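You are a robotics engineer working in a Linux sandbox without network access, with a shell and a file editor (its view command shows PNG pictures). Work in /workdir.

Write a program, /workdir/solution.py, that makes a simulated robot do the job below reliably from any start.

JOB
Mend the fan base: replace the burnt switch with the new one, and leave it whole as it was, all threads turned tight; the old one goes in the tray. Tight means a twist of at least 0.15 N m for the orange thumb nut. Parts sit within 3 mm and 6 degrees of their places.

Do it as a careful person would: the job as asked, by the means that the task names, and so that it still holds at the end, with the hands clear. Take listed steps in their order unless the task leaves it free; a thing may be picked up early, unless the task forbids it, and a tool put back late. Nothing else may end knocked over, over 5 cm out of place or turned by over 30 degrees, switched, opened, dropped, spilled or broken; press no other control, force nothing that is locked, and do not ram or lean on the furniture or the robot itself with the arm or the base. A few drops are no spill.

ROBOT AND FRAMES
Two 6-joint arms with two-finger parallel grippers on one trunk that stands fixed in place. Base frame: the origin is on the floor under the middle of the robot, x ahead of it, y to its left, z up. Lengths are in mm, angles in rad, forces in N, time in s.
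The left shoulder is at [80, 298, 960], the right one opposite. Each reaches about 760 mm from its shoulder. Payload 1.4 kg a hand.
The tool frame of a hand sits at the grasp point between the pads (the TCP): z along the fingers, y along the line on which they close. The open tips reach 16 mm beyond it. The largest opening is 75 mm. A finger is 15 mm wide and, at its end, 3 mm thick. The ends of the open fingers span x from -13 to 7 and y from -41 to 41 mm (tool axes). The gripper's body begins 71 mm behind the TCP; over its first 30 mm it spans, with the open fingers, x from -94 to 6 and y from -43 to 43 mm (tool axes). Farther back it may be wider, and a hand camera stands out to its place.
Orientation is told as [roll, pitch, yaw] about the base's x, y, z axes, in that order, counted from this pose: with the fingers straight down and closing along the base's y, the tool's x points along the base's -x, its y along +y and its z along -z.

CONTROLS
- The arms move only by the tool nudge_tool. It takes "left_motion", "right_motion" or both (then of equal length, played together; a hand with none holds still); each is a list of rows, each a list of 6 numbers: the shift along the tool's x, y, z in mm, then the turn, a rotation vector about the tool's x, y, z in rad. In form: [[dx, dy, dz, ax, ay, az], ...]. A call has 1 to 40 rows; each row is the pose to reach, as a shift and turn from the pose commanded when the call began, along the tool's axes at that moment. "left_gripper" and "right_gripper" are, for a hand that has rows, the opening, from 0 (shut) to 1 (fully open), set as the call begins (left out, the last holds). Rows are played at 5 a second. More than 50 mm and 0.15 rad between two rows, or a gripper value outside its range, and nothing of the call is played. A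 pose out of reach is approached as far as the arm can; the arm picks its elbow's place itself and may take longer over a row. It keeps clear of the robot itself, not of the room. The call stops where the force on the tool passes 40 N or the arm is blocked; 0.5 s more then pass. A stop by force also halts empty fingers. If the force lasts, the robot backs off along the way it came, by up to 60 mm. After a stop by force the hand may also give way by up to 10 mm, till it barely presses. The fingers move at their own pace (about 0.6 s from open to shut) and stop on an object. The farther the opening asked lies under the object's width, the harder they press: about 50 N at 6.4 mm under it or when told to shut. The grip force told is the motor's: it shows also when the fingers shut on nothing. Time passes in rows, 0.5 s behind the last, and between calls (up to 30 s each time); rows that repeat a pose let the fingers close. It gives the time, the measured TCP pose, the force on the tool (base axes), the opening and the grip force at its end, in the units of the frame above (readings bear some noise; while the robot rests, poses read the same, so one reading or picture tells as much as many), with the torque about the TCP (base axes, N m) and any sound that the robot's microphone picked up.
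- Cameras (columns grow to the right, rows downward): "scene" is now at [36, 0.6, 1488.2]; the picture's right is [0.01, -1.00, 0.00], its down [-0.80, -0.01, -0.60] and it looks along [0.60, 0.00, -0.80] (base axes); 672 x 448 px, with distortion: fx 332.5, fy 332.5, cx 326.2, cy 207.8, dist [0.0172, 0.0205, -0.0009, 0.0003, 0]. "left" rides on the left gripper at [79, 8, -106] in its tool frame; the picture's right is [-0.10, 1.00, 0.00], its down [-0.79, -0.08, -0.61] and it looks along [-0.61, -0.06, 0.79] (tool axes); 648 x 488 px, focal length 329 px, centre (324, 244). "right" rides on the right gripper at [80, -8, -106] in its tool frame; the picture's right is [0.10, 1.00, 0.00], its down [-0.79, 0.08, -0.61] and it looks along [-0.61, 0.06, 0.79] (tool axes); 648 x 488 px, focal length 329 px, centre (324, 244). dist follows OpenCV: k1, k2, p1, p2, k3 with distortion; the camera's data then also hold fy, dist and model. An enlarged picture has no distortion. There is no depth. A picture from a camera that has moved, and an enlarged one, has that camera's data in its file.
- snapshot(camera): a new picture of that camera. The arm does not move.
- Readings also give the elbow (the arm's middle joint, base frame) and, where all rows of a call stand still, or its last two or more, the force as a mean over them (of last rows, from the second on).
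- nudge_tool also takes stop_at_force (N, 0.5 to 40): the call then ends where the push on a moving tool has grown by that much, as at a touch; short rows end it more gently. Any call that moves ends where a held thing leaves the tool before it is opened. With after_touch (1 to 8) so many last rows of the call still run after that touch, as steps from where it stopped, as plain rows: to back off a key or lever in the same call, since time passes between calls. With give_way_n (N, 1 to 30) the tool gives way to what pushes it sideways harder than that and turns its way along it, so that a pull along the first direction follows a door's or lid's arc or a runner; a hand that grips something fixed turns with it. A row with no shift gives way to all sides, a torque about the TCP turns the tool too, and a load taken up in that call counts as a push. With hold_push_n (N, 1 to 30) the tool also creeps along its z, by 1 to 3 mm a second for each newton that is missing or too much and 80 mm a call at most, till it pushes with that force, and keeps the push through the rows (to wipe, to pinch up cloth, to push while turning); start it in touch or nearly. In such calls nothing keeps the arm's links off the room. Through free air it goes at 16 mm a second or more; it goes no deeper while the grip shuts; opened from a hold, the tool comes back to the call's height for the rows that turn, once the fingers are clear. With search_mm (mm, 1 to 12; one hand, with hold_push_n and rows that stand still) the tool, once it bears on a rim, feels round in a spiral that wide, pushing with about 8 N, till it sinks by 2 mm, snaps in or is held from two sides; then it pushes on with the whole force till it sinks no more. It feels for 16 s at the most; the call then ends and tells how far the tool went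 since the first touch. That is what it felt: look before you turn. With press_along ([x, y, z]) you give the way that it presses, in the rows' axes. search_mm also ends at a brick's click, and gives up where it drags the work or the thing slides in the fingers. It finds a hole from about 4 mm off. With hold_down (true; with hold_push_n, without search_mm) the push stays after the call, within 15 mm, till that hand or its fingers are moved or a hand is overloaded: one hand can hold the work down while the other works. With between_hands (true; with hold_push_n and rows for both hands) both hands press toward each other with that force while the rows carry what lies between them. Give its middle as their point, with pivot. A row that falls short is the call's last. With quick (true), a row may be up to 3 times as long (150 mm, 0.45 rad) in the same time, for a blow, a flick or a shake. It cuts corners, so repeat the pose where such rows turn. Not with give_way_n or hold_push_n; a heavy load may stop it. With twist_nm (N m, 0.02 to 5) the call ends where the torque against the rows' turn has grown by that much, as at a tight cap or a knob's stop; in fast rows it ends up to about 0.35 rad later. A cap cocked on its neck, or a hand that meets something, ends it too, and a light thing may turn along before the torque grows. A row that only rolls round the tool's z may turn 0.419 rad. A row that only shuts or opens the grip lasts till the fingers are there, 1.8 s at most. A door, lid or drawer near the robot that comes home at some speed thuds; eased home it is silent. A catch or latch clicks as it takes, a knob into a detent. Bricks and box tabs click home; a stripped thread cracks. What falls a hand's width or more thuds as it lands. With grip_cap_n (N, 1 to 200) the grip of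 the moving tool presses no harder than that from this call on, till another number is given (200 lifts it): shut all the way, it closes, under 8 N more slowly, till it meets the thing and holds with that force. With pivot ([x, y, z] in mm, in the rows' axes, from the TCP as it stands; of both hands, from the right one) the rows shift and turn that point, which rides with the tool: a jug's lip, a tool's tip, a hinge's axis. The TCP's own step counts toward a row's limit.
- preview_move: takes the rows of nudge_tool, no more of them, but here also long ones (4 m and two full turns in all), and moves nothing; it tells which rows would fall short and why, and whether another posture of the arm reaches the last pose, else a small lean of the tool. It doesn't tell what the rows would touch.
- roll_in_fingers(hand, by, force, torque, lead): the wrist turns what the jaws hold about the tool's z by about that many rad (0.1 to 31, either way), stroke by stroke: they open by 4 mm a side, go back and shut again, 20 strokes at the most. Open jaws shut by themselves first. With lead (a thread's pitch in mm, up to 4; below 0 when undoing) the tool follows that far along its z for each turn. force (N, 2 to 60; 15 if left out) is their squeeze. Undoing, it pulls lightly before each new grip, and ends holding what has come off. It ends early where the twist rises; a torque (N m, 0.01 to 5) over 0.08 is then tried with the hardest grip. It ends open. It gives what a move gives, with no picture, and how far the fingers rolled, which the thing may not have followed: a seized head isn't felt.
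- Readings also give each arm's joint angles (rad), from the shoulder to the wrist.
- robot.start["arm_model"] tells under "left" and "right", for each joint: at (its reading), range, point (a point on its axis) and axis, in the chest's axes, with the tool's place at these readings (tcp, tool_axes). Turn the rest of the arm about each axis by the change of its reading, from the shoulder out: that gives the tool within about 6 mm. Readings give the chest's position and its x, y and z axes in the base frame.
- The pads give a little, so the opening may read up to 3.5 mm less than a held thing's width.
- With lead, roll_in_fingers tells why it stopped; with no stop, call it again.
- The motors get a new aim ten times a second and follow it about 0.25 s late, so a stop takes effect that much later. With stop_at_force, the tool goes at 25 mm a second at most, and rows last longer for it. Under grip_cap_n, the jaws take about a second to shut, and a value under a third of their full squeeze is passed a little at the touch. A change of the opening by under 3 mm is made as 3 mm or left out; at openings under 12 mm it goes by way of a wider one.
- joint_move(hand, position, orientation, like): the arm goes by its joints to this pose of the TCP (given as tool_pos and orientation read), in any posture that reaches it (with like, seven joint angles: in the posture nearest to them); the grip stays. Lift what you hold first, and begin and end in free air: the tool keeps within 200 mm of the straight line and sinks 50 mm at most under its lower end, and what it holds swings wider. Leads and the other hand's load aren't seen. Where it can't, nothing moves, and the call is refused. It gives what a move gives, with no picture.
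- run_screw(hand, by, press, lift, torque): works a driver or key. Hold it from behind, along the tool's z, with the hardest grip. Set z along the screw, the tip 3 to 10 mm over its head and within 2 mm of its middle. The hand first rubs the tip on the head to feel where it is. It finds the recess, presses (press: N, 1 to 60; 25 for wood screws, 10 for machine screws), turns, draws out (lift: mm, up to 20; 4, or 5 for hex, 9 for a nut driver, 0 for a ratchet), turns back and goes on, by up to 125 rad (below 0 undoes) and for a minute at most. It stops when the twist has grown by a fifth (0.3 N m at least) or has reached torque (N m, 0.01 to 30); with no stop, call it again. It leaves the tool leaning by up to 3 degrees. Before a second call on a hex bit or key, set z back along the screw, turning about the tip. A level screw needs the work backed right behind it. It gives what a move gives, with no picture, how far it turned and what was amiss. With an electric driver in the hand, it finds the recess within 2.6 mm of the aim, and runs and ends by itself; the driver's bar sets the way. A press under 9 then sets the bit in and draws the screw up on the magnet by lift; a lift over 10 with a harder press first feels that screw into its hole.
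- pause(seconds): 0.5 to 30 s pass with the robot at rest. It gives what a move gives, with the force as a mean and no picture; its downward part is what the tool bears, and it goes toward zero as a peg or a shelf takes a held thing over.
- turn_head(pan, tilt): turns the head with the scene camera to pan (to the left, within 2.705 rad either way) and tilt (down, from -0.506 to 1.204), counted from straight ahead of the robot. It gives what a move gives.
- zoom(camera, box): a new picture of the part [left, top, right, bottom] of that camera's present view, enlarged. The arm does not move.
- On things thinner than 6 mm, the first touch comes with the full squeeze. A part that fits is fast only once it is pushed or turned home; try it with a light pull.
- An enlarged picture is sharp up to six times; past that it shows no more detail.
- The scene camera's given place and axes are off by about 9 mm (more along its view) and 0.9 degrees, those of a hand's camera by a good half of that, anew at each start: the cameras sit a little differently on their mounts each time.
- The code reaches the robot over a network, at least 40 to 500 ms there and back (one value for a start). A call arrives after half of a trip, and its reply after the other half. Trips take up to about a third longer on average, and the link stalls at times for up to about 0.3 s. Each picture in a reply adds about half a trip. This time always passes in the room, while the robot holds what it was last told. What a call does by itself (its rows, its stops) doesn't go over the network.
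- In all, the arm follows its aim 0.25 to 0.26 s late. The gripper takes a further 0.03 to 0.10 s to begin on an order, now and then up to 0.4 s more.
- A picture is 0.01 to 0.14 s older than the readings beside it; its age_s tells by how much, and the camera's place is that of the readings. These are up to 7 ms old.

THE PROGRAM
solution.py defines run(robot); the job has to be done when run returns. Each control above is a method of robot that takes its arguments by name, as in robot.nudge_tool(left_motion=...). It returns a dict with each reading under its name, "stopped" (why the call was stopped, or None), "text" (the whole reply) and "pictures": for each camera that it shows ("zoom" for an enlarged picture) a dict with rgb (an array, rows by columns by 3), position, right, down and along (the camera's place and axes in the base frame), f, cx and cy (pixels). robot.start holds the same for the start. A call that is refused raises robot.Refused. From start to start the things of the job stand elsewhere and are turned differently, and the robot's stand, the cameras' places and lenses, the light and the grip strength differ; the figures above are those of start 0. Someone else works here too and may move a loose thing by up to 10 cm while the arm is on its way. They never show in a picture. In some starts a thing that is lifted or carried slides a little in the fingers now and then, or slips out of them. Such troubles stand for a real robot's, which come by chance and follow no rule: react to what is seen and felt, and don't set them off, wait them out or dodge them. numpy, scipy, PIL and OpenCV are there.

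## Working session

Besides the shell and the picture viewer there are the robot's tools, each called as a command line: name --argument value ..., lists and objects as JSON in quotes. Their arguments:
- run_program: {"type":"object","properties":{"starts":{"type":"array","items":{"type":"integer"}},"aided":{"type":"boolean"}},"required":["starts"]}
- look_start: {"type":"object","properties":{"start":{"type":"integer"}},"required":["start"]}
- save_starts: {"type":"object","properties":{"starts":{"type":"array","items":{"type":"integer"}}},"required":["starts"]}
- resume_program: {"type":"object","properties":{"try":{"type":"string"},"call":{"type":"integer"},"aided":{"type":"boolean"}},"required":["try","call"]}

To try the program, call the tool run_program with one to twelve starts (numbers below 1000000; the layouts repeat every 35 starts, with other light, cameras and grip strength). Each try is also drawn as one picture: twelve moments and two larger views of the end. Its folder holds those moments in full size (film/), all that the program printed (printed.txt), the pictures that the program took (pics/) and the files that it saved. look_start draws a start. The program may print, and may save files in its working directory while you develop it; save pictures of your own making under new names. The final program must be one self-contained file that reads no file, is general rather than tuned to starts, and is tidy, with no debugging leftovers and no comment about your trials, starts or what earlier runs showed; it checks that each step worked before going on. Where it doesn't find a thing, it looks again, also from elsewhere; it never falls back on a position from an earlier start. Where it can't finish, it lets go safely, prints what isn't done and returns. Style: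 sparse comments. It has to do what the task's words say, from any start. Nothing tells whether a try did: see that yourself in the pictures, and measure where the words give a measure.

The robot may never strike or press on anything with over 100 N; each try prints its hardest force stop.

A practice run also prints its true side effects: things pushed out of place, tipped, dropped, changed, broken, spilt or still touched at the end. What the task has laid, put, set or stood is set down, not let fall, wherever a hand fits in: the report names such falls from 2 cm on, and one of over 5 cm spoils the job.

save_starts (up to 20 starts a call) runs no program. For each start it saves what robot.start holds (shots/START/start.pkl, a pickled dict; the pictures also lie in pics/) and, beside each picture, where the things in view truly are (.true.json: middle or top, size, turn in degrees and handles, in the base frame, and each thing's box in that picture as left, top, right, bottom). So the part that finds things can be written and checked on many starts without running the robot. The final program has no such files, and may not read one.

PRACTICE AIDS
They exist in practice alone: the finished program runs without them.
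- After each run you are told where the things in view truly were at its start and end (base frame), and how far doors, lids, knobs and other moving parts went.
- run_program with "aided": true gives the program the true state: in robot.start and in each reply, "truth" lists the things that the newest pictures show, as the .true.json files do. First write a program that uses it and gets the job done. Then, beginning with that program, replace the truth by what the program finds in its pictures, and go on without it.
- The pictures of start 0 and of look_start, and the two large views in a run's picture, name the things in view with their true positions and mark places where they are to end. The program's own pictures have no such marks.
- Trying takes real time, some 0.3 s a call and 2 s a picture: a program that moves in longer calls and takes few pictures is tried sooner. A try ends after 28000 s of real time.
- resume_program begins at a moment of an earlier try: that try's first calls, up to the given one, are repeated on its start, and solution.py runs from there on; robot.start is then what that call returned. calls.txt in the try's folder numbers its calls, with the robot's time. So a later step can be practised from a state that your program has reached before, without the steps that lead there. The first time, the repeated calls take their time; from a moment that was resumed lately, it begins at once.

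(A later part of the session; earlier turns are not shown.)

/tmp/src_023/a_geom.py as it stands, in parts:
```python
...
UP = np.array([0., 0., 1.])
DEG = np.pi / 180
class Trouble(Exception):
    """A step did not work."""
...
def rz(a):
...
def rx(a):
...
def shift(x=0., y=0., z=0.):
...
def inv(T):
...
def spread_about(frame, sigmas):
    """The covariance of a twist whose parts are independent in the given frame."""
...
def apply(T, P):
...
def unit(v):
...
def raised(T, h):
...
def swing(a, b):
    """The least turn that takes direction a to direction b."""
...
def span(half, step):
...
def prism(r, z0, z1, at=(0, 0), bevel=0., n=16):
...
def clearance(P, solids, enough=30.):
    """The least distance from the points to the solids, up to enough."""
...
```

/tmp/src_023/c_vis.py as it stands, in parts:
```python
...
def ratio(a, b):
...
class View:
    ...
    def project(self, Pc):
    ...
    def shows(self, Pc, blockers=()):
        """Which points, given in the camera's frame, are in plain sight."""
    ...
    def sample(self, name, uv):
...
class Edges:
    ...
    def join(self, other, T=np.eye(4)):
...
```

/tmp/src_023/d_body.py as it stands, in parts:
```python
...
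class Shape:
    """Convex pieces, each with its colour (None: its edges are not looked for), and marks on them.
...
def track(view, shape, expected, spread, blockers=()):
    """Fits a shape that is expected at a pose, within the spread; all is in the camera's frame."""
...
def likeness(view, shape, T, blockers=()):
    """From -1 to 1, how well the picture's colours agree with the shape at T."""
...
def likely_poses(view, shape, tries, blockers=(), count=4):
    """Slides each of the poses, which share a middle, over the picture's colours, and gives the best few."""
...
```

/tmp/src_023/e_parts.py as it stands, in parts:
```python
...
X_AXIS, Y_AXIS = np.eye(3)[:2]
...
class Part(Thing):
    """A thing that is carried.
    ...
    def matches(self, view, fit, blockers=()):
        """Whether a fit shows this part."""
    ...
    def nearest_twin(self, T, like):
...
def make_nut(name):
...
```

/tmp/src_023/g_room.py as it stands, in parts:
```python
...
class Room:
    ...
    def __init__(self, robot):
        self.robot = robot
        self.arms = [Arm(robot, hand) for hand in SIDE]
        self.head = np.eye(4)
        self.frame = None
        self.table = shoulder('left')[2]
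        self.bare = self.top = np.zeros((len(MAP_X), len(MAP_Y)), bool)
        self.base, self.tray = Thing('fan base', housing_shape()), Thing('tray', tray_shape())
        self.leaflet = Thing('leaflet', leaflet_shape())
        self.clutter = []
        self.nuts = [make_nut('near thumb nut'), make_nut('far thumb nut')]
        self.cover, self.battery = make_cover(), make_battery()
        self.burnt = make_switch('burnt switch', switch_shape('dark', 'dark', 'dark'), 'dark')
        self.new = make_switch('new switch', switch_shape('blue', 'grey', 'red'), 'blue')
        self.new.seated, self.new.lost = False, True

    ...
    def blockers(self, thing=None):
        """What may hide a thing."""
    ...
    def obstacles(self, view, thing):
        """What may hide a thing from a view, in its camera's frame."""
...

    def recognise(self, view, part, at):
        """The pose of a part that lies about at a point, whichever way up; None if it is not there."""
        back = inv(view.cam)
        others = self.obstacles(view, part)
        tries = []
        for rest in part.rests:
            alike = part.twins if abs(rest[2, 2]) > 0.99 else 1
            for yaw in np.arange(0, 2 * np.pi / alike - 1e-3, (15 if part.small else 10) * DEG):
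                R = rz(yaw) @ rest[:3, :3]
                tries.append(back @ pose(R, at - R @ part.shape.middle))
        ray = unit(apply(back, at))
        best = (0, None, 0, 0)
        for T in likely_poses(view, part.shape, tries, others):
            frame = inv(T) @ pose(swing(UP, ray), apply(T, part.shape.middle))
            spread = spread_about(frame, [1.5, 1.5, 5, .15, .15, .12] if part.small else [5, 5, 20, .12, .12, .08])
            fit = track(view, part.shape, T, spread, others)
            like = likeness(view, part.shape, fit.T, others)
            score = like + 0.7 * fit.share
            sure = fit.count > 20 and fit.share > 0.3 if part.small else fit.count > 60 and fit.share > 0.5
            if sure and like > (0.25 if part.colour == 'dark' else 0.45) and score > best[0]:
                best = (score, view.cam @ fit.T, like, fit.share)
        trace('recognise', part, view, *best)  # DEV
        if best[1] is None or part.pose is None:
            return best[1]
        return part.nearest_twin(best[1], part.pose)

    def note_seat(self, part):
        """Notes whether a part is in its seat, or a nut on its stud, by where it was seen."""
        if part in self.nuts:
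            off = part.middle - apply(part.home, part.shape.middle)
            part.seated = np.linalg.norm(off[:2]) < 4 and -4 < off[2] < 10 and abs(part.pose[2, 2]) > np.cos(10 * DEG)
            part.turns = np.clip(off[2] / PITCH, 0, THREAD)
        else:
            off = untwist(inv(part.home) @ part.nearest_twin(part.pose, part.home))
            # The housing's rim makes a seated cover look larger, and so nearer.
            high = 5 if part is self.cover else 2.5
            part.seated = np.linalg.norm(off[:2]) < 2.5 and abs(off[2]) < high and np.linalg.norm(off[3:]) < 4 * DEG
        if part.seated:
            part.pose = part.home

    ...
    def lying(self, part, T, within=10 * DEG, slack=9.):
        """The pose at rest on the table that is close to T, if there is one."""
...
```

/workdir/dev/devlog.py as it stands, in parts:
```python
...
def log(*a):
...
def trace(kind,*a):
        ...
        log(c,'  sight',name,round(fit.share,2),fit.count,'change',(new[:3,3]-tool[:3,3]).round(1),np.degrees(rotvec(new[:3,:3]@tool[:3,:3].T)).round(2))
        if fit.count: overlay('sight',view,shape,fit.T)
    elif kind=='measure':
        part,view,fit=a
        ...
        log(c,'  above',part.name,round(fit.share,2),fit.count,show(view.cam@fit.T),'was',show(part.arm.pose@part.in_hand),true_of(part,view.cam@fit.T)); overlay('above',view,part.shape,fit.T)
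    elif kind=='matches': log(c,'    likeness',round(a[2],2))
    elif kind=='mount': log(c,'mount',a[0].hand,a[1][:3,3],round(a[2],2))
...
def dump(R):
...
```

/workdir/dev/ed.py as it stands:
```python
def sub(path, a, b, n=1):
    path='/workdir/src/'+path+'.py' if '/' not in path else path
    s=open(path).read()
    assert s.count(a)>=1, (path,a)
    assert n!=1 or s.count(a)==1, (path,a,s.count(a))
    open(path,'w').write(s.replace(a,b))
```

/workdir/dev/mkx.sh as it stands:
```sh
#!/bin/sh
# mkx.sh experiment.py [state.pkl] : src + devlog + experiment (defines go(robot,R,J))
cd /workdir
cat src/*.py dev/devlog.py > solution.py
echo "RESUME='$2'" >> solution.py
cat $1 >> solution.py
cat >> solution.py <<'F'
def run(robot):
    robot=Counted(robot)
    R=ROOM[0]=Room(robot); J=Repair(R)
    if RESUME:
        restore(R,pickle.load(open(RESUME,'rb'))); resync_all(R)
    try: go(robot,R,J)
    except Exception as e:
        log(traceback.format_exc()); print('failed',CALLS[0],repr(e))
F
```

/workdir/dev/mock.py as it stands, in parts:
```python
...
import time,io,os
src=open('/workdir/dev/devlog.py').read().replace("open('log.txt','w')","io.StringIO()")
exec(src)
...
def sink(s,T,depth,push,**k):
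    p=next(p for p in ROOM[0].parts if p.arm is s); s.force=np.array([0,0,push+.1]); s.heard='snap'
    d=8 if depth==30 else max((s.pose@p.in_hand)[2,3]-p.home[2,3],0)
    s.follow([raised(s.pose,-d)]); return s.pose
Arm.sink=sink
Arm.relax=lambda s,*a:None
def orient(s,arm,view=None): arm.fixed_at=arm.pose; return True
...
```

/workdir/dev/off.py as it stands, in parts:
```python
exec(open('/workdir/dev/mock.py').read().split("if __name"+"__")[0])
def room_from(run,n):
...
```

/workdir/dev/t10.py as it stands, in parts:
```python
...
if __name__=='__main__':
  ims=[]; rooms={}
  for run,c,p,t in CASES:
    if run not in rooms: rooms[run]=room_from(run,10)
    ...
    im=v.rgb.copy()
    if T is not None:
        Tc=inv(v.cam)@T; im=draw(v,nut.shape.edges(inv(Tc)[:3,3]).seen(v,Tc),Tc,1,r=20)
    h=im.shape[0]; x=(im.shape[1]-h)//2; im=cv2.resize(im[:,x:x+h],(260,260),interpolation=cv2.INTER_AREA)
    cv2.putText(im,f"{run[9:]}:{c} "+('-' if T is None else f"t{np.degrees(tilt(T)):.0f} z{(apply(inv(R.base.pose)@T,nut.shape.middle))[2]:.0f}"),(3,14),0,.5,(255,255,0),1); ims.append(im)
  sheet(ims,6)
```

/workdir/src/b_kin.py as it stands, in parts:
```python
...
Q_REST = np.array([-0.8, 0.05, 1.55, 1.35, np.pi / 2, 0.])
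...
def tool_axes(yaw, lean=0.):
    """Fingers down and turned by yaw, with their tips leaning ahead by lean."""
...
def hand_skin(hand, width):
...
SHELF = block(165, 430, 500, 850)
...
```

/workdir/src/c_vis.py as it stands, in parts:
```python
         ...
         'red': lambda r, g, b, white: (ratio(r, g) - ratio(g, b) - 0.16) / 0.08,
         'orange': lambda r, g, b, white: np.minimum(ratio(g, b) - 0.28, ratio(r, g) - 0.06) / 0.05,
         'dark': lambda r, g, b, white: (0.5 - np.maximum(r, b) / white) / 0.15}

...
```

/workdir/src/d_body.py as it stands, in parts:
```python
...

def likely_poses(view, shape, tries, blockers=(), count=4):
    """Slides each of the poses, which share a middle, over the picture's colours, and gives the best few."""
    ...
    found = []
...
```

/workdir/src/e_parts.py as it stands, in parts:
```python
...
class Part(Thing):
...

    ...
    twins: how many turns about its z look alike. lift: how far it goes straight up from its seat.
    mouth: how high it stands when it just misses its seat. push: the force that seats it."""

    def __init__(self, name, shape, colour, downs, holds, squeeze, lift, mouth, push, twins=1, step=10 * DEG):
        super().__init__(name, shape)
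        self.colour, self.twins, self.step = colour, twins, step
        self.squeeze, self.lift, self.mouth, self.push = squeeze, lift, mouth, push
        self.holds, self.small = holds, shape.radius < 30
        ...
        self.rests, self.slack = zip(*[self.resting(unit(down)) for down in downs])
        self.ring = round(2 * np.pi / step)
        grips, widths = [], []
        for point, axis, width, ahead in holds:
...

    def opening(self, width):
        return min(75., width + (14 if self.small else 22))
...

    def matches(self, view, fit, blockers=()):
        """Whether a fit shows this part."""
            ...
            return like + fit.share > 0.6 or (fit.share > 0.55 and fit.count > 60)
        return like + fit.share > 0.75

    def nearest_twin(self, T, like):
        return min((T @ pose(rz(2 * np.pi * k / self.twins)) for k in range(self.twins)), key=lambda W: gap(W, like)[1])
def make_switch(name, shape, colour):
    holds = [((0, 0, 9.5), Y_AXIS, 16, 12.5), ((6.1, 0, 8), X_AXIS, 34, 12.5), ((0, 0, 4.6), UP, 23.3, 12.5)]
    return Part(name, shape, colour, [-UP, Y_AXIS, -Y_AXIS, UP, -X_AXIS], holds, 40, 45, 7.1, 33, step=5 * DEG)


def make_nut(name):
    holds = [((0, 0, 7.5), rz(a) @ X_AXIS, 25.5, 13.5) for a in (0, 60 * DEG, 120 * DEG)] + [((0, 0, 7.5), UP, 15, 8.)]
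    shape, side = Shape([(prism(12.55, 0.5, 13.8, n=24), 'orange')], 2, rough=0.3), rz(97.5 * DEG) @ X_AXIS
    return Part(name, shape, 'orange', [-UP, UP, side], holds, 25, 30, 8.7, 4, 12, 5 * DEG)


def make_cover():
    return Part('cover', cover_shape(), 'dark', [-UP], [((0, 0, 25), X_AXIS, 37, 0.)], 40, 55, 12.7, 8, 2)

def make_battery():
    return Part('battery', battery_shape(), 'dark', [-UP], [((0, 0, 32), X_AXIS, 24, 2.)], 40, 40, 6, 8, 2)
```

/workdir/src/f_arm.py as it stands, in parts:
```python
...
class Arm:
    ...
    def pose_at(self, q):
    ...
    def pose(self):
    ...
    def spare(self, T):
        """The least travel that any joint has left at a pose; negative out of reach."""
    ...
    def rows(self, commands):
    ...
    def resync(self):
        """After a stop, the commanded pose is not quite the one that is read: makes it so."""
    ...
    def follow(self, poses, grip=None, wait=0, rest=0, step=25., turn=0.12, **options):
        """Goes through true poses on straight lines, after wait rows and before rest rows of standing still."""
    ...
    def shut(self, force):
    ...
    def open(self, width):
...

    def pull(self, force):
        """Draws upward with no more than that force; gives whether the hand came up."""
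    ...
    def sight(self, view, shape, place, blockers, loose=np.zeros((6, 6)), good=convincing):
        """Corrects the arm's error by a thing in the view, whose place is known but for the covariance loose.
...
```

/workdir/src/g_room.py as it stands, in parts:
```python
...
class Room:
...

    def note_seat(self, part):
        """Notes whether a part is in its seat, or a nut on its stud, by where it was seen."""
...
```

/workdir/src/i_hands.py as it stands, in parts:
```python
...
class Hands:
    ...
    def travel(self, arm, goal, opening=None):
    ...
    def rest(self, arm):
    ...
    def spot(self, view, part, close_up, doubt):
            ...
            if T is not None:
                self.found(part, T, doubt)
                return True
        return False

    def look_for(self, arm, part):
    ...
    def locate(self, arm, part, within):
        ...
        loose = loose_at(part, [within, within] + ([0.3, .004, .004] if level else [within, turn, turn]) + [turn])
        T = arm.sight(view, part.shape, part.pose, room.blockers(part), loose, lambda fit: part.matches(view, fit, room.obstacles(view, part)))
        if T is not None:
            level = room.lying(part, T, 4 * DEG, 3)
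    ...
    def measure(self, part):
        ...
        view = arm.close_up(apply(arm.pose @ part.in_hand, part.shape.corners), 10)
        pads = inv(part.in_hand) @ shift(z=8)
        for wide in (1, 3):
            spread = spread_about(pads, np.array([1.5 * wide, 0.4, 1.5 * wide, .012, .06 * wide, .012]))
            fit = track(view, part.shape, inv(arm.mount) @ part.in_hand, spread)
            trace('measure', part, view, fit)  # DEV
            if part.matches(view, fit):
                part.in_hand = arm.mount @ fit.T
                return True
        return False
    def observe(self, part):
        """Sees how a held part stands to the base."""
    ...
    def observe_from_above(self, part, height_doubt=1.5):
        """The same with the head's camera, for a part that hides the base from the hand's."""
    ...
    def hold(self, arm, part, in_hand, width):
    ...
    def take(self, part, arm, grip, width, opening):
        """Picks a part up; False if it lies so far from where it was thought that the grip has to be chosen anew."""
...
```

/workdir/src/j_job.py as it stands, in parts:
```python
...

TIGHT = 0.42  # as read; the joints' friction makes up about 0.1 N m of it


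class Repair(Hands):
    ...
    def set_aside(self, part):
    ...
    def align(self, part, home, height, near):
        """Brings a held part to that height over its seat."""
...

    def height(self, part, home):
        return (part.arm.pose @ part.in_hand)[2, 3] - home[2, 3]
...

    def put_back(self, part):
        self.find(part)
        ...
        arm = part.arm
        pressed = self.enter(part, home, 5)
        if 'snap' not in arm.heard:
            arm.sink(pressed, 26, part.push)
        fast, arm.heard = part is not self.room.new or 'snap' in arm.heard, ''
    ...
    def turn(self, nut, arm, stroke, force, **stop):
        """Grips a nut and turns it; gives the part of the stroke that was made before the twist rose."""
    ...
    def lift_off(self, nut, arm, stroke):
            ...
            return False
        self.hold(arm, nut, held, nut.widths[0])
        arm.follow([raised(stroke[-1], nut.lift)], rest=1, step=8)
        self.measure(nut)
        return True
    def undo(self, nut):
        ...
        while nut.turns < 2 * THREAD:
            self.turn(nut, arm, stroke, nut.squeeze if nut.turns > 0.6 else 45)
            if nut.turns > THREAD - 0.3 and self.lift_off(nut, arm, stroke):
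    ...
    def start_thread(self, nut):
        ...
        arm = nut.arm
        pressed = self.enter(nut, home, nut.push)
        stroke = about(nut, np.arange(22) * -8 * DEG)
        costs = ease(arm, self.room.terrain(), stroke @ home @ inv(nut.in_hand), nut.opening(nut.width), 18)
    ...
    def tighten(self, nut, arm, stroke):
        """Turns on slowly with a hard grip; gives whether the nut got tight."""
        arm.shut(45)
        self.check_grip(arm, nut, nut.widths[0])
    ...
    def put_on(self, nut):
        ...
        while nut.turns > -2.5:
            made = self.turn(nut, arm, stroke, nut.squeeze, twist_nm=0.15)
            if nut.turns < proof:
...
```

View /workdir/dev/a.png

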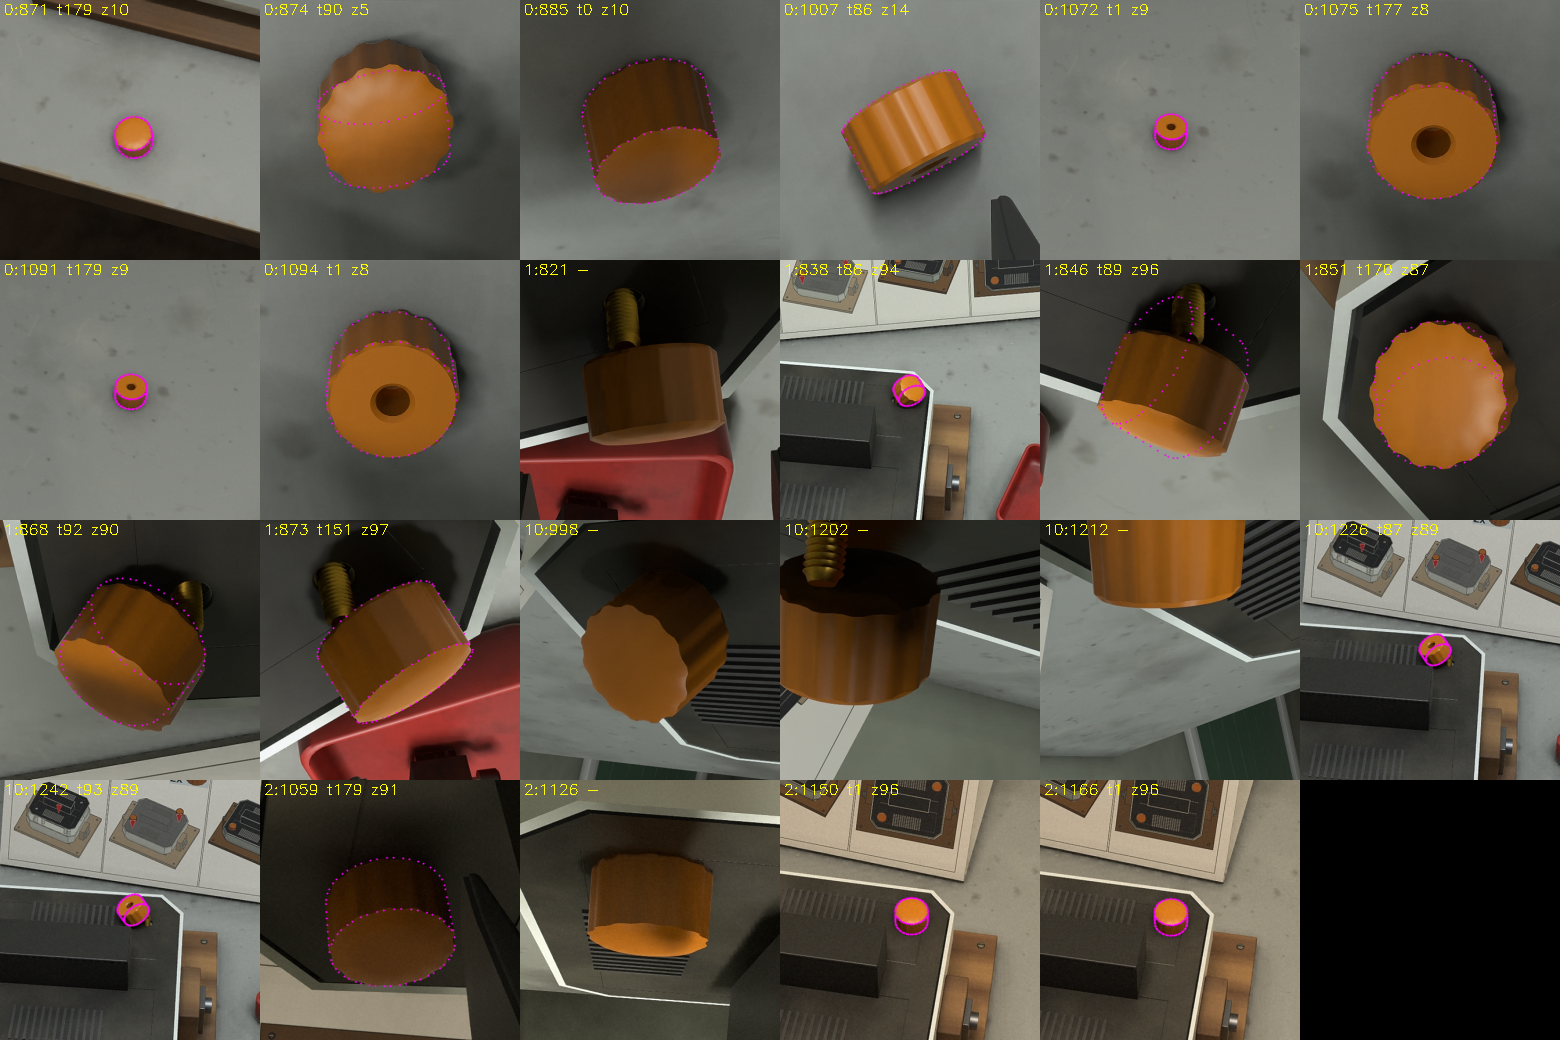

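```bash
cd /workdir && python - <<'E'
exec(open('/workdir/dev/ed.py').read())
# colour
sub('c_vis',"""         'orange': lambda r, g, b, white: np.minimum(ratio(g, b) - 0.28, ratio(r, g) - 0.06) / 0.05,
""","""         'orange': lambda r, g, b, white: np.maximum(np.minimum(ratio(g, b) - 0.28, ratio(r, g) - 0.06),
                                                     np.minimum(ratio(r, b) - 0.14, -0.001)) / 0.05,
""")
sub('c_vis',"def likely_poses(view, shape, tries, blockers=(), count=4):","def likely_poses(view, shape, tries, blockers, count):")
sub('d_body',"""        self.ring = round(2 * np.pi / step)
""","""        self.attitudes = [self.all_round(rest[:3, :3]) for rest in self.rests]
        self.ring = round(2 * np.pi / step)
""")
sub('d_body',"""    def opening(self, width):""","""    def all_round(self, R):
        alike = self.twins if abs(R[2, 2]) > 0.99 else 1
        return [rz(yaw) @ R for yaw in np.arange(0, 2 * np.pi / alike - 1e-3, (15 if self.small else 10) * DEG)]

    def opening(self, width):""")
sub('d_body',"""        return like + fit.share > 0.75

""","""        return like + fit.share > 0.75 or (fit.share > 0.6 and fit.count > 30)

    def right_way(self, view, T):
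        return T

""")
sub('d_body',"""def make_nut(name):
    holds = [((0, 0, 7.5), rz(a) @ X_AXIS, 25.5, 13.5) for a in (0, 60 * DEG, 120 * DEG)] + [((0, 0, 7.5), UP, 15, 8.)]
    shape, side = Shape([(prism(12.55, 0.5, 13.8, n=24), 'orange')], 2, rough=0.3), rz(97.5 * DEG) @ X_AXIS
    return Part(name, shape, 'orange', [-UP, UP, side], holds, 25, 30, 8.7, 4, 12, 5 * DEG)
""","""class Nut(Part):
    def __init__(self, name):
        holds = [((0, 0, 7.5), rz(a) @ X_AXIS, 25.5, 13.5) for a in (0, 60 * DEG, 120 * DEG)] + [((0, 0, 7.5), UP, 15, 8.)]
        shape, side = Shape([(prism(12.55, 0.5, 13.8, n=24), 'orange')], 2, rough=0.3), rz(97.5 * DEG) @ X_AXIS
        super().__init__(name, shape, 'orange', [-UP, UP, side], holds, 40, 30, [8.7], 4, 12, 5 * DEG)
        self.attitudes = [self.all_round(rx(angle * DEG)) for angle in (0, 90, 20, 45, 65)]

    def right_way(self, view, T):
        \"\"\"Its pose in the camera's frame, turned over if need be: the ends look alike but for the hole in the underside.\"\"\"
        facing = unit(inv(T)[:3, 3] - self.shape.middle)[2]
        x, y = np.meshgrid(span(8, 0.5), span(8, 0.5))
        face, r = apply(T, np.dstack([x, y, 0 * x + (13.8 if facing > 0 else 0.5)])), np.hypot(x, y)
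        light = 8 - view.sample('dark', view.project(face))
        hole = np.percentile(light[r < 3], 25) / np.percentile(light[(r > 5.5) & (r < 8)], 25)
        trace('hole', self, facing, hole)  # DEV
        if abs(facing) < 0.25 or not view.shows(face[r < 4]).all() or (hole < 0.72) == (facing < 0):
            return T
        return T @ shift(*self.shape.middle) @ pose(rx(np.pi)) @ shift(*-self.shape.middle)
""")
sub('d_body',"holds, 40, 45, 7.1, 33, step","holds, 40, 45, [7.1], 33, step")
sub('d_body',"40, 55, 12.7, 8, 2)","40, 58, [39.2, 12.7], 8, 2)")
sub('d_body',"40, 40, 6, 8, 2)","40, 40, [6], 8, 2)")
sub('d_body',"mouth: how high it stands when it just misses its seat. push","mouths: the heights over its seat at which it has to fit over or into something. push")
sub('d_body',"squeeze, lift, mouth, push, twins","squeeze, lift, mouths, push, twins")
sub('d_body',"self.mouth, self.push = squeeze, lift, mouth, push","self.mouths, self.push = squeeze, lift, mouths, push")
sub('g_room',"[make_nut('near thumb nut'), make_nut('far thumb nut')]","[Nut('near thumb nut'), Nut('far thumb nut')]")
s=open('src/g_room.py').read()
a=s.index("    def recognise(self"); b=s.index("    def note_seat")
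s=s[:a]+'''    def recognise(self, view, part, at):
        """The pose of a part that lies about at a point, whichever way up; None if it is not there."""
        back, shape, others = inv(view.cam), part.shape, self.obstacles(view, part)
        sigmas = [1.5, 1.5, 5, .15, .15, .12] if part.small else [5, 5, 20, .12, .12, .08]
        found = []
        for _ in range(2):
            for attitudes in part.attitudes:
                tries = [back @ pose(R, at - R @ shape.middle) for R in attitudes]
                for T in likely_poses(view, shape, tries, others, 2 if part.small else 4):
                    middle = apply(T, shape.middle)
                    fit = track(view, shape, T, spread_about(inv(T) @ pose(swing(UP, unit(middle)), middle), sigmas), others)
                    found.append((likeness(view, shape, fit.T, others), fit))
            like, fit = max(found, key=lambda pair: pair[0] + 0.9 * pair[1].share)
            at = apply(view.cam @ fit.T, shape.middle)
            if fit.share > 0.75 or like < 0.15:
                break
        sure = fit.count > (20 if part.small else 60) and fit.share > (0.5 if part in self.nuts or not part.small else 0.3)
        if not sure or like < (0.25 if part.colour == 'dark' else 0.45 if fit.share < 0.7 else 0.2):
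            trace('recognise', part, view, 0, None, like, fit.share)  # DEV
            return None
        T = view.cam @ part.right_way(view, fit.T)
        trace('recognise', part, view, 0, T, like, fit.share)  # DEV
        return T if part.pose is None else part.nearest_twin(T, part.pose)

'''+s[b:]
open('src/g_room.py','w').write(s)
sub('/workdir/dev/devlog.py',"    elif kind=='matches':","    elif kind=='hole': log(c,'    hole',round(a[1],2),round(float(a[2]),2))\n    elif kind=='matches':")
sub('/workdir/dev/t10.py',"  ims=[]; rooms={}\n","  ims=[]; rooms={}; H=[]\n  def trace(k,*a):\n    if k=='hole': H.append(f'f{a[1]:.2f} h{a[2]:.2f}')\n    if k=='recognise': H.append(f'l{a[4]:.2f} s{a[5]:.2f}')\n")
sub('/workdir/dev/t10.py',"; ims.append(im)","; cv2.putText(im,' '.join(H),(3,254),0,.5,(255,255,0),1); H.clear(); ims.append(im)")
E
time python dev/t10.py
```

```text
Traceback (most recent call last):
  File "<stdin>", line 7, in <module>
  File "<string>", line 4, in sub
AssertionError: ('/workdir/src/c_vis.py', 'def likely_poses(view, shape, tries, blockers=(), count=4):')

real	0m13.700s
user	0m13.389s
sys	0m0.171s
```

View /workdir/dev/a.png

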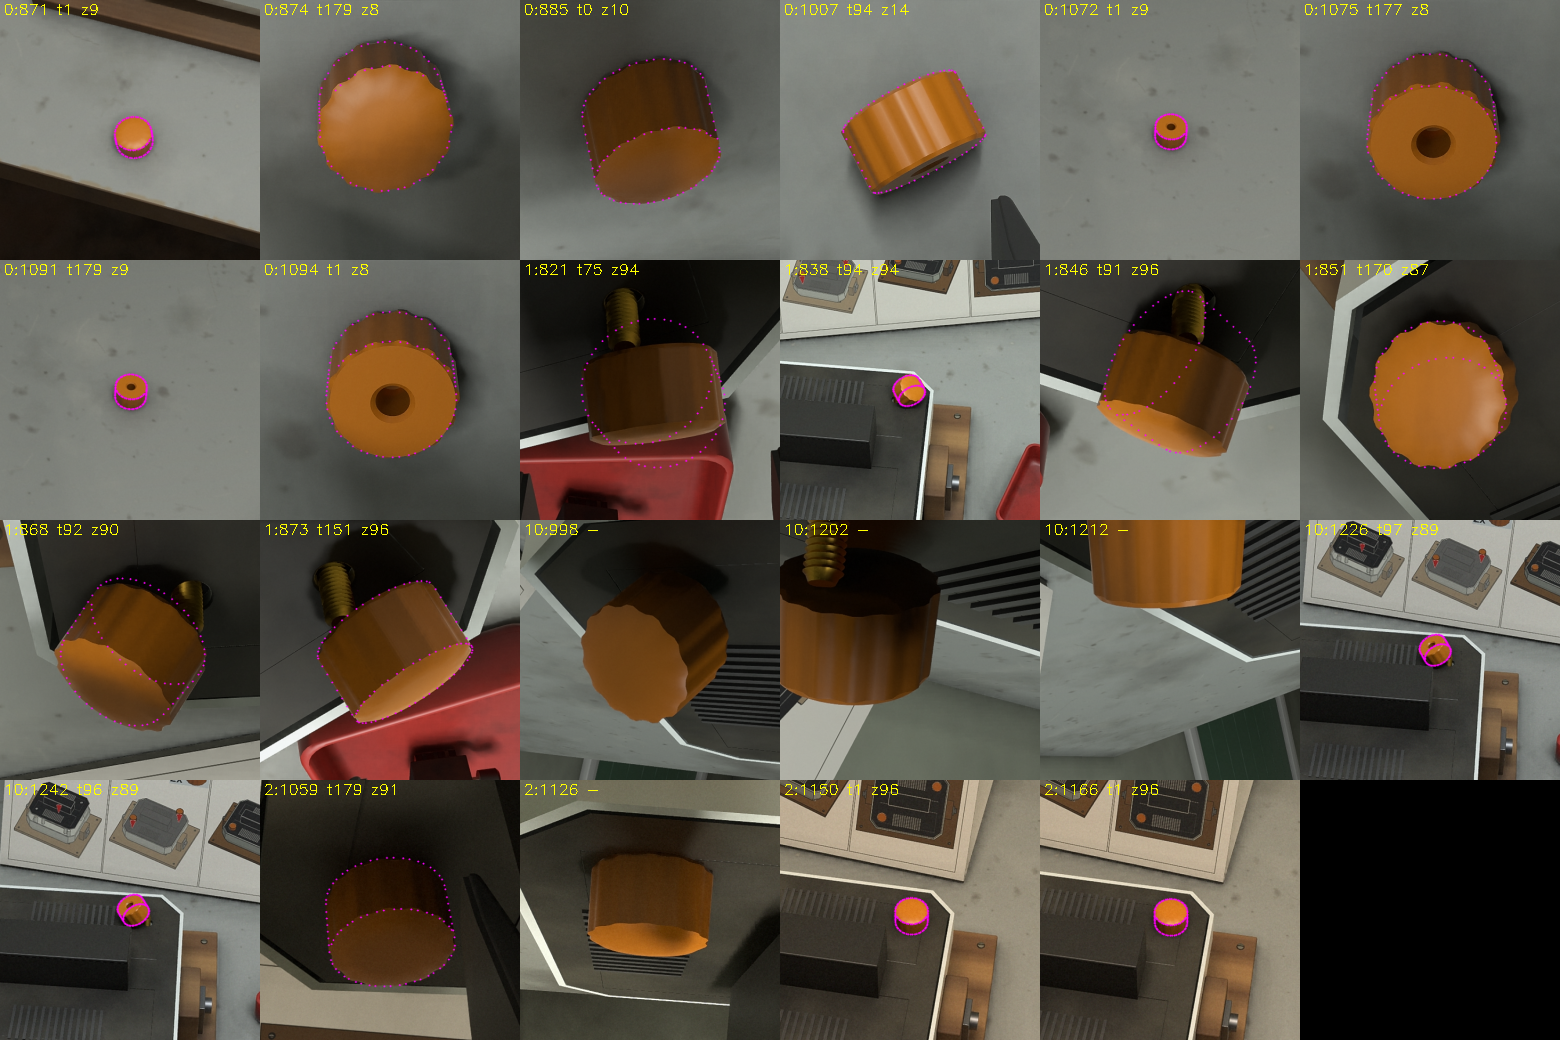

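```bash
cd /workdir && grep -n "^class \|^# ----" src/*.py | cut -c1-110; python - <<'E'
exec(open('/workdir/dev/ed.py').read())
sub('d_body',"def likely_poses(view, shape, tries, blockers=(), count=4):","def likely_poses(view, shape, tries, blockers, count):")
P='e_parts'
sub(P,"""        self.ring = round(2 * np.pi / step)
""","""        self.attitudes = [self.all_round(rest[:3, :3]) for rest in self.rests]
        self.ring = round(2 * np.pi / step)
""")
sub(P,"""    def opening(self, width):""","""    def all_round(self, R):
        alike = self.twins if abs(R[2, 2]) > 0.99 else 1
        return [rz(yaw) @ R for yaw in np.arange(0, 2 * np.pi / alike - 1e-3, (15 if self.small else 10) * DEG)]

    def opening(self, width):""")
sub(P,"""        return like + fit.share > 0.75

""","""        return like + fit.share > 0.75 or (fit.share > 0.6 and fit.count > 30)

    def right_way(self, view, T):
        return T

""")
sub(P,"""def make_nut(name):
    holds = [((0, 0, 7.5), rz(a) @ X_AXIS, 25.5, 13.5) for a in (0, 60 * DEG, 120 * DEG)] + [((0, 0, 7.5), UP, 15, 8.)]
    shape, side = Shape([(prism(12.55, 0.5, 13.8, n=24), 'orange')], 2, rough=0.3), rz(97.5 * DEG) @ X_AXIS
    return Part(name, shape, 'orange', [-UP, UP, side], holds, 25, 30, 8.7, 4, 12, 5 * DEG)
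""","""class Nut(Part):
    def __init__(self, name):
        holds = [((0, 0, 7.5), rz(a) @ X_AXIS, 25.5, 13.5) for a in (0, 60 * DEG, 120 * DEG)] + [((0, 0, 7.5), UP, 15, 8.)]
        shape, side = Shape([(prism(12.55, 0.5, 13.8, n=24), 'orange')], 2, rough=0.3), rz(97.5 * DEG) @ X_AXIS
        super().__init__(name, shape, 'orange', [-UP, UP, side], holds, 40, 30, [8.7], 4, 12, 5 * DEG)
        self.attitudes = [self.all_round(rx(angle * DEG)) for angle in (0, 90, 20, 45, 65)]

    def right_way(self, view, T):
        \"\"\"Its pose in the camera's frame, turned over if need be: the ends look alike but for the hole in the underside.\"\"\"
        facing = unit(inv(T)[:3, 3] - self.shape.middle)[2]
        x, y = np.meshgrid(span(8, 0.5), span(8, 0.5))
        face, r = apply(T, np.dstack([x, y, 0 * x + (13.8 if facing > 0 else 0.5)])), np.hypot(x, y)
        light = 8 - view.sample('dark', view.project(face))
        hole = np.percentile(light[r < 3], 25) / np.percentile(light[(r > 5.5) & (r < 8)], 25)
        trace('hole', self, facing, hole)  # DEV
        if abs(facing) < 0.25 or not view.shows(face[r < 4]).all() or (hole < 0.72) == (facing < 0):
            return T
        return T @ shift(*self.shape.middle) @ pose(rx(np.pi)) @ shift(*-self.shape.middle)
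""")
sub(P,"holds, 40, 45, 7.1, 33, step","holds, 40, 45, [7.1], 33, step")
sub(P,"40, 55, 12.7, 8, 2)","40, 58, [39.2, 12.7], 8, 2)")
sub(P,"40, 40, 6, 8, 2)","40, 40, [6], 8, 2)")
sub(P,"mouth: how high it stands when it just misses its seat. push","mouths: the heights over its seat at which it has to fit over or into something. push")
sub(P,"squeeze, lift, mouth, push, twins","squeeze, lift, mouths, push, twins")
sub(P,"self.mouth, self.push = squeeze, lift, mouth, push","self.mouths, self.push = squeeze, lift, mouths, push")
sub('g_room',"[make_nut('near thumb nut'), make_nut('far thumb nut')]","[Nut('near thumb nut'), Nut('far thumb nut')]")
s=open('src/g_room.py').read()
a=s.index("    def recognise(self"); b=s.index("    def note_seat")
s=s[:a]+'''    def recognise(self, view, part, at):
        """The pose of a part that lies about at a point, whichever way up; None if it is not there."""
        back, shape, others = inv(view.cam), part.shape, self.obstacles(view, part)
        sigmas = [1.5, 1.5, 5, .15, .15, .12] if part.small else [5, 5, 20, .12, .12, .08]
        found = []
        for _ in range(2):
            for attitudes in part.attitudes:
                tries = [back @ pose(R, at - R @ shape.middle) for R in attitudes]
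                for T in likely_poses(view, shape, tries, others, 2 if part.small else 4):
                    middle = apply(T, shape.middle)
                    fit = track(view, shape, T, spread_about(inv(T) @ pose(swing(UP, unit(middle)), middle), sigmas), others)
                    found.append((likeness(view, shape, fit.T, others), fit))
            like, fit = max(found, key=lambda pair: pair[0] + 0.9 * pair[1].share)
            at = apply(view.cam @ fit.T, shape.middle)
            if fit.share > 0.75 or like < 0.15:
                break
        sure = fit.count > (20 if part.small else 60) and fit.share > (0.5 if part in self.nuts or not part.small else 0.3)
        if not sure or like < (0.25 if part.colour == 'dark' else 0.45 if fit.share < 0.7 else 0.2):
            trace('recognise', part, view, 0, None, like, fit.share)  # DEV
            return None
        T = view.cam @ part.right_way(view, fit.T)
        trace('recognise', part, view, 0, T, like, fit.share)  # DEV
        return T if part.pose is None else part.nearest_twin(T, part.pose)

'''+s[b:]
open('src/g_room.py','w').write(s)
sub('/workdir/dev/devlog.py',"    elif kind=='matches':","    elif kind=='hole': log(c,'    hole',round(a[1],2),round(float(a[2]),2))\n    elif kind=='matches':")
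sub('/workdir/dev/t10.py',"  ims=[]; rooms={}\n","  ims=[]; rooms={}; H=[]\n  def trace(k,*a):\n    if k=='hole': H.append(f'f{a[1]:.2f} h{a[2]:.2f}')\n    if k=='recognise': H.append(f'l{a[4]:.2f} s{a[5]:.2f}')\n")
sub('/workdir/dev/t10.py',"; ims.append(im)","; cv2.putText(im,' '.join(H),(3,254),0,.5,(255,255,0),1); H.clear(); ims.append(im)")
E
time python dev/t10.py
```

```text
src/a_geom.py:15:class Trouble(Exception):
src/a_geom.py:19:# ---------------------------------------------------------------- geometry
src/a_geom.py:161:class Solid:
src/b_kin.py:3:# ---------------------------------------------------------------- the robot's build
src/c_vis.py:3:# ---------------------------------------------------------------- pictures
src/c_vis.py:21:class View:
src/c_vis.py:114:class Edges:
src/c_vis.py:191:class Fit:
src/d_body.py:3:# ---------------------------------------------------------------- finding shapes in pictures
src/d_body.py:5:class Shape:
src/e_parts.py:3:# ---------------------------------------------------------------- the things
src/e_parts.py:63:class Thing:
src/e_parts.py:78:class Part(Thing):
src/f_arm.py:3:# ---------------------------------------------------------------- one arm
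src/f_arm.py:13:class Arm:
src/g_room.py:3:# ---------------------------------------------------------------- what is where
src/g_room.py:40:class Terrain:
src/g_room.py:65:class Room:
src/h_plan.py:3:# ---------------------------------------------------------------- planning
src/h_plan.py:87:class Goal:
src/h_plan.py:120:class Plan:
src/i_hands.py:3:# ---------------------------------------------------------------- handling parts
src/i_hands.py:10:class Hands:
src/j_job.py:3:# ---------------------------------------------------------------- the job
src/j_job.py:8:class Repair(Hands):
real	0m37.955s
user	0m36.659s
sys	0m0.368s
```

View /workdir/dev/a.png

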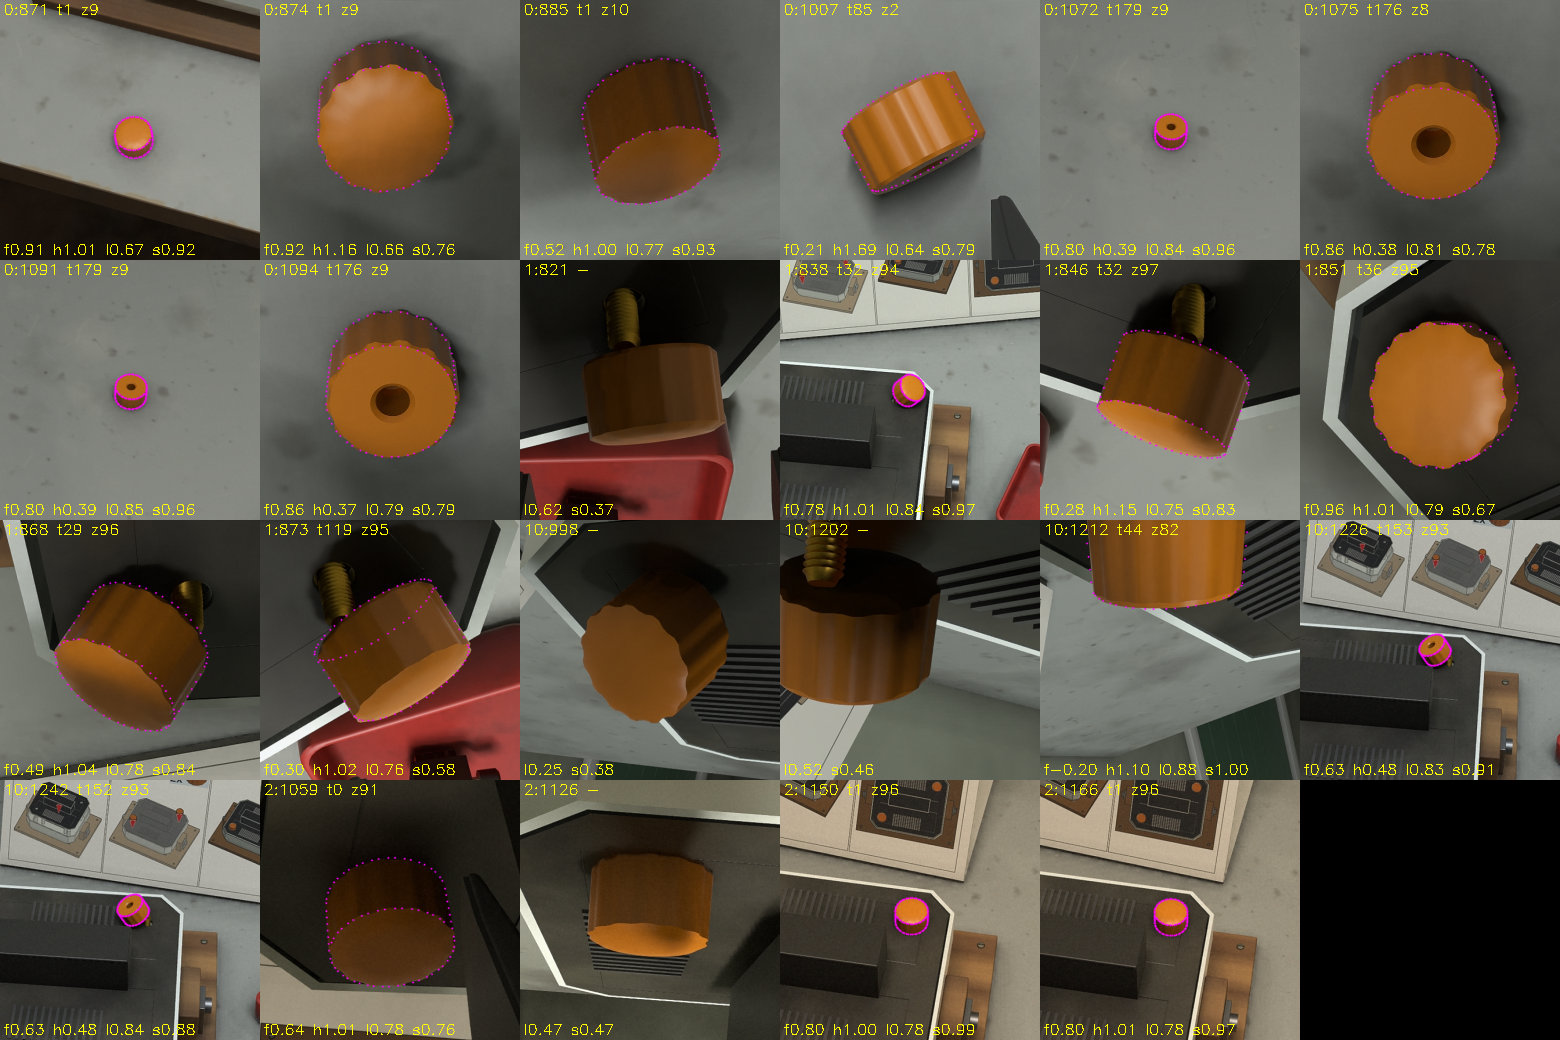

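```bash
cd /workdir && python - <<'E'
exec(open('/workdir/dev/ed.py').read())
sub('f_arm',"""    def pull(self, force):""","""    def feel_in(self):
        \"\"\"Feels round under a light push until what is held drops over the peg that it bears on.\"\"\"
        self.take(self.robot.nudge_tool(**self.rows([self.cmd] * 4), hold_push_n=6, search_mm=4, press_along=(-self.pose[2, :3]).tolist()))
        trace('felt', self.reply.get(f'the {self.hand} tool went since the first touch'), self.reply['stopped'])  # DEV
        self.resync()

    def pull(self, force):""")
sub('g_room',"""    def note_seat(self, part):""","""    def borne(self, part, T, eye):
        \"\"\"A pose seen from a point, moved along the line of sight to the table or a nut's stud if that is near.\"\"\"
        middle, level = apply(T, part.shape.middle), self.lying(part, T, slack=12)
        ray = unit(middle - eye)
        if level is not None:
            along = (apply(level, part.shape.middle) - middle)[2] / ray[2]
        else:
            off = (part.home[:3, 3] - middle)[:2]
            along = off @ ray[:2] / (ray[:2] @ ray[:2] + 0.03) * (part in self.nuts and np.linalg.norm(off) < 9)
        return shift(*np.clip(along, -15, 15) * ray) @ T

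    def note_seat(self, part):""")
sub('i_hands',"""                self.found(part, T, doubt)
                return True
        return False
""","""                self.found(part, room.borne(part, T, view.cam[:3, 3]), doubt)
                return True
        return False
""")
sub('i_hands',"""        if T is not None:
            level = room.lying(part, T, 4 * DEG, 3)
""","""        if T is not None:
            T = view.cam @ part.right_way(view, inv(view.cam) @ T)
            level = room.lying(part, T, 4 * DEG, 3)
""")
sub('i_hands',"""        pads = inv(part.in_hand) @ shift(z=8)
""","""        pads, others = inv(part.in_hand) @ shift(z=8), self.room.obstacles(view, part)
""")
sub('i_hands',"""part.in_hand, spread)
            trace('measure', part, view, fit)  # DEV
            if part.matches(view, fit):
                part.in_hand = arm.mount @ fit.T
""","""part.in_hand, spread, others)
            trace('measure', part, view, fit)  # DEV
            if part.matches(view, fit, others):
                part.in_hand = arm.mount @ part.right_way(view, fit.T, others)
""")
sub('i_hands',"part.right_way(view, inv(view.cam) @ T)","part.right_way(view, inv(view.cam) @ T, others)")
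sub('i_hands',"""        T = arm.sight(view, part.shape, part.pose, room.blockers(part), loose, lambda fit: part.matches(view, fit, room.obstacles(view, part)))
""","""        others = room.obstacles(view, part)
        T = arm.sight(view, part.shape, part.pose, room.blockers(part), loose, lambda fit: part.matches(view, fit, others))
""")
sub('g_room',"part.right_way(view, fit.T)","part.right_way(view, fit.T, others)")
sub('e_parts',"def right_way(self, view, T):","def right_way(self, view, T, blockers):",2)
sub('e_parts',"view.shows(face[r < 4]).all()","view.shows(face[r < 4], blockers).all()")
sub('e_parts',"def matches(self, view, fit, blockers=()):","def matches(self, view, fit, blockers):")
s=open('src/j_job.py').read()
a=s.index("    def height(self"); b=s.index("    def put_back")
s=s[:a]+'''    def pass_mouth(self, part, home, mouth, depth):
        """Lowers a part through a narrow place; if it lands on the edge, it is lifted a little and tried beside."""
        arm, nut = part.arm, part in self.room.nuts
        for aside in [(0, 0), (0, 0), (1.5, 0), (-1.5, 0), (0, 1.5), (0, -1.5)]:
            self.align(part, home @ shift(*aside), mouth + 4, 1.2)
            arm.heard = ''
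            arm.aim = arm.sink(arm.aim, depth, 4 if nut else 5)
            if nut:
                arm.feel_in()
                self.observe(part)
            off = (arm.pose @ part.in_hand - home)[:3, 3]
            trace('enter', part.name, arm.pose @ part.in_hand, off[2])  # DEV
            if (off[2] < mouth - 1 and np.linalg.norm(off[:2]) < 3) if nut else off[2] < max(mouth / 2, mouth - 6):
                return True
            arm.follow([raised(arm.pose, 9)], step=4)
        return False

    def enter(self, part, home):
        """Lowers a held part into its seat. One that does not go in is set down, to be gripped anew."""
        arm = part.arm
        self.travel(arm, raised(home, part.lift) @ inv(part.in_hand))
        if not self.observe(part):
            self.observe_from_above(part)
        for mouth, below in zip(part.mouths, part.mouths[1:] + [-20]):
            if not self.pass_mouth(part, home, mouth, mouth - below - 2):
                arm.shunned.append(arm.aim)
                arm.follow([raised(home, part.lift) @ inv(part.in_hand)], rest=1, step=8)
                self.set_aside(part)
                raise Trouble(f'the {part.name} does not go into its seat')

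'''+s[b:]
open('src/j_job.py','w').write(s)
sub('j_job',"""        pressed = self.enter(part, home, 5)
        if 'snap' not in arm.heard:
            arm.sink(pressed, 26, part.push)""","""        self.enter(part, home)
        if 'snap' not in arm.heard:
            arm.sink(arm.aim, 26, part.push)""")
sub('j_job',"""        pressed = self.enter(nut, home, nut.push)
""","""        self.enter(nut, home)
        pressed = arm.sink(raised(arm.pose, 2), 14, nut.push)
""")
sub('j_job',"self.turn(nut, arm, stroke, nut.squeeze if nut.turns > 0.6 else 45)","self.turn(nut, arm, stroke, LIGHT_GRIP if nut.turns > 0.6 else HARD_GRIP)")
sub('j_job',"self.turn(nut, arm, stroke, nut.squeeze, twist_nm=0.15)","self.turn(nut, arm, stroke, LIGHT_GRIP, twist_nm=0.15)")
sub('j_job',"arm.shut(45)","arm.shut(HARD_GRIP)")
sub('j_job',"N m of it\n","N m of it\nLIGHT_GRIP, HARD_GRIP = 25, 45\n")
sub('j_job',"        self.hold(arm, nut, held, nut.widths[0])\n","        self.hold(arm, nut, held, nut.widths[0])\n        arm.shut(nut.squeeze)\n")
sub('/workdir/dev/mock.py',"Arm.relax=","Arm.feel_in=lambda s:None\nArm.relax=")
sub('/workdir/dev/mock.py',"d=8 if depth==30 else max((s.pose@p.in_hand)[2,3]-p.home[2,3],0)","d=8 if depth==30 else min(depth,max((s.pose@p.in_hand)[2,3]-p.home[2,3],0))")
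E
cat > dev/exp5.py <<'E'
def go(robot,R,J):
    for arm in sorted(R.arms,key=lambda a:a.pose[2,3]):
        arm.follow([raised(arm.pose,20),arm.pose_at(Q_REST)],rest=1)
    arm=R.arms[1]; first=True; rows=[]
    rng=np.random.default_rng(1); n=0
    while n<420:
        T=pose(tool_axes(rng.uniform(-3.14,3.14),rng.uniform(-1,1))@rx(rng.uniform(-.15,.15)),[rng.uniform(175,290),rng.uniform(-480,40),rng.uniform(752,800)])
        if arm.spare(T)<0.03 or arm.spare(raised(T,150))<0: continue
        g=clearance(apply(T,hand_skin('right',30)),[SHELF],200)
        if g<-5 or g>70: continue
        n+=1
        r=robot.preview_move(**arm.rows([raised(T,150),raised(T,60),T]))
        if n<7: print(r['text'][:400],'\n')
        rows.append((T,r['text']))
    pickle.dump(rows,open('prev.pkl','wb'))
E
sh dev/mkx.sh dev/exp5.py
```

```text
(no output)
```

run_program --starts '[5]'

```text
start 5: the program ran to its end; ended at 110 s after 422 calls; force stops 0; side effects: none; picture: runs/028_start5/film.png
truly, at the start (base frame, mm): black base cover middle [410.0, -127.0, 838.0], turned -135.0 degrees; new switch middle [193.0, -272.0, 748.0], turned -147.0 degrees; orange thumb nut middle [419.0, -40.0, 828.0], turned -135.0 degrees; orange thumb nut middle [402.0, -215.0, 828.0], turned -135.0 degrees; scrap top [258.0, -323.0, 744.0], turned -128.0 degrees; tray middle [258.0, -323.0, 754.0], turned -128.0 degrees; switch block middle [163.0, -219.0, 745.0], turned -135.0 degrees; leaflet middle [589.0, -303.0, 873.0], turned -128.0 degrees
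truly, at the end (base frame, mm): black base cover middle [410.0, -127.0, 838.0], turned -135.0 degrees; new switch middle [193.0, -272.0, 748.0], turned -147.0 degrees; orange thumb nut middle [419.0, -40.0, 828.0], turned -135.0 degrees; orange thumb nut middle [402.0, -215.0, 828.0], turned -135.0 degrees; scrap top [258.0, -323.0, 744.0], turned -128.0 degrees; tray middle [258.0, -323.0, 754.0], turned -128.0 degrees; switch block middle [163.0, -219.0, 745.0], turned -135.0 degrees; leaflet middle [589.0, -303.0, 873.0], turned -128.0 degrees
every row is in reach 

every row is in reach 

every row is in reach 

every row is in reach 

every row is in reach 

right hand would fall short: row 3 (row 3: the arm would meet the robot's body; short by 59.0 mm and 0.0 rad; no clear posture reaches the last pose from here; it does with the tool turned by [-0.052, 0.262, -0.017] rad about the base axes)
```

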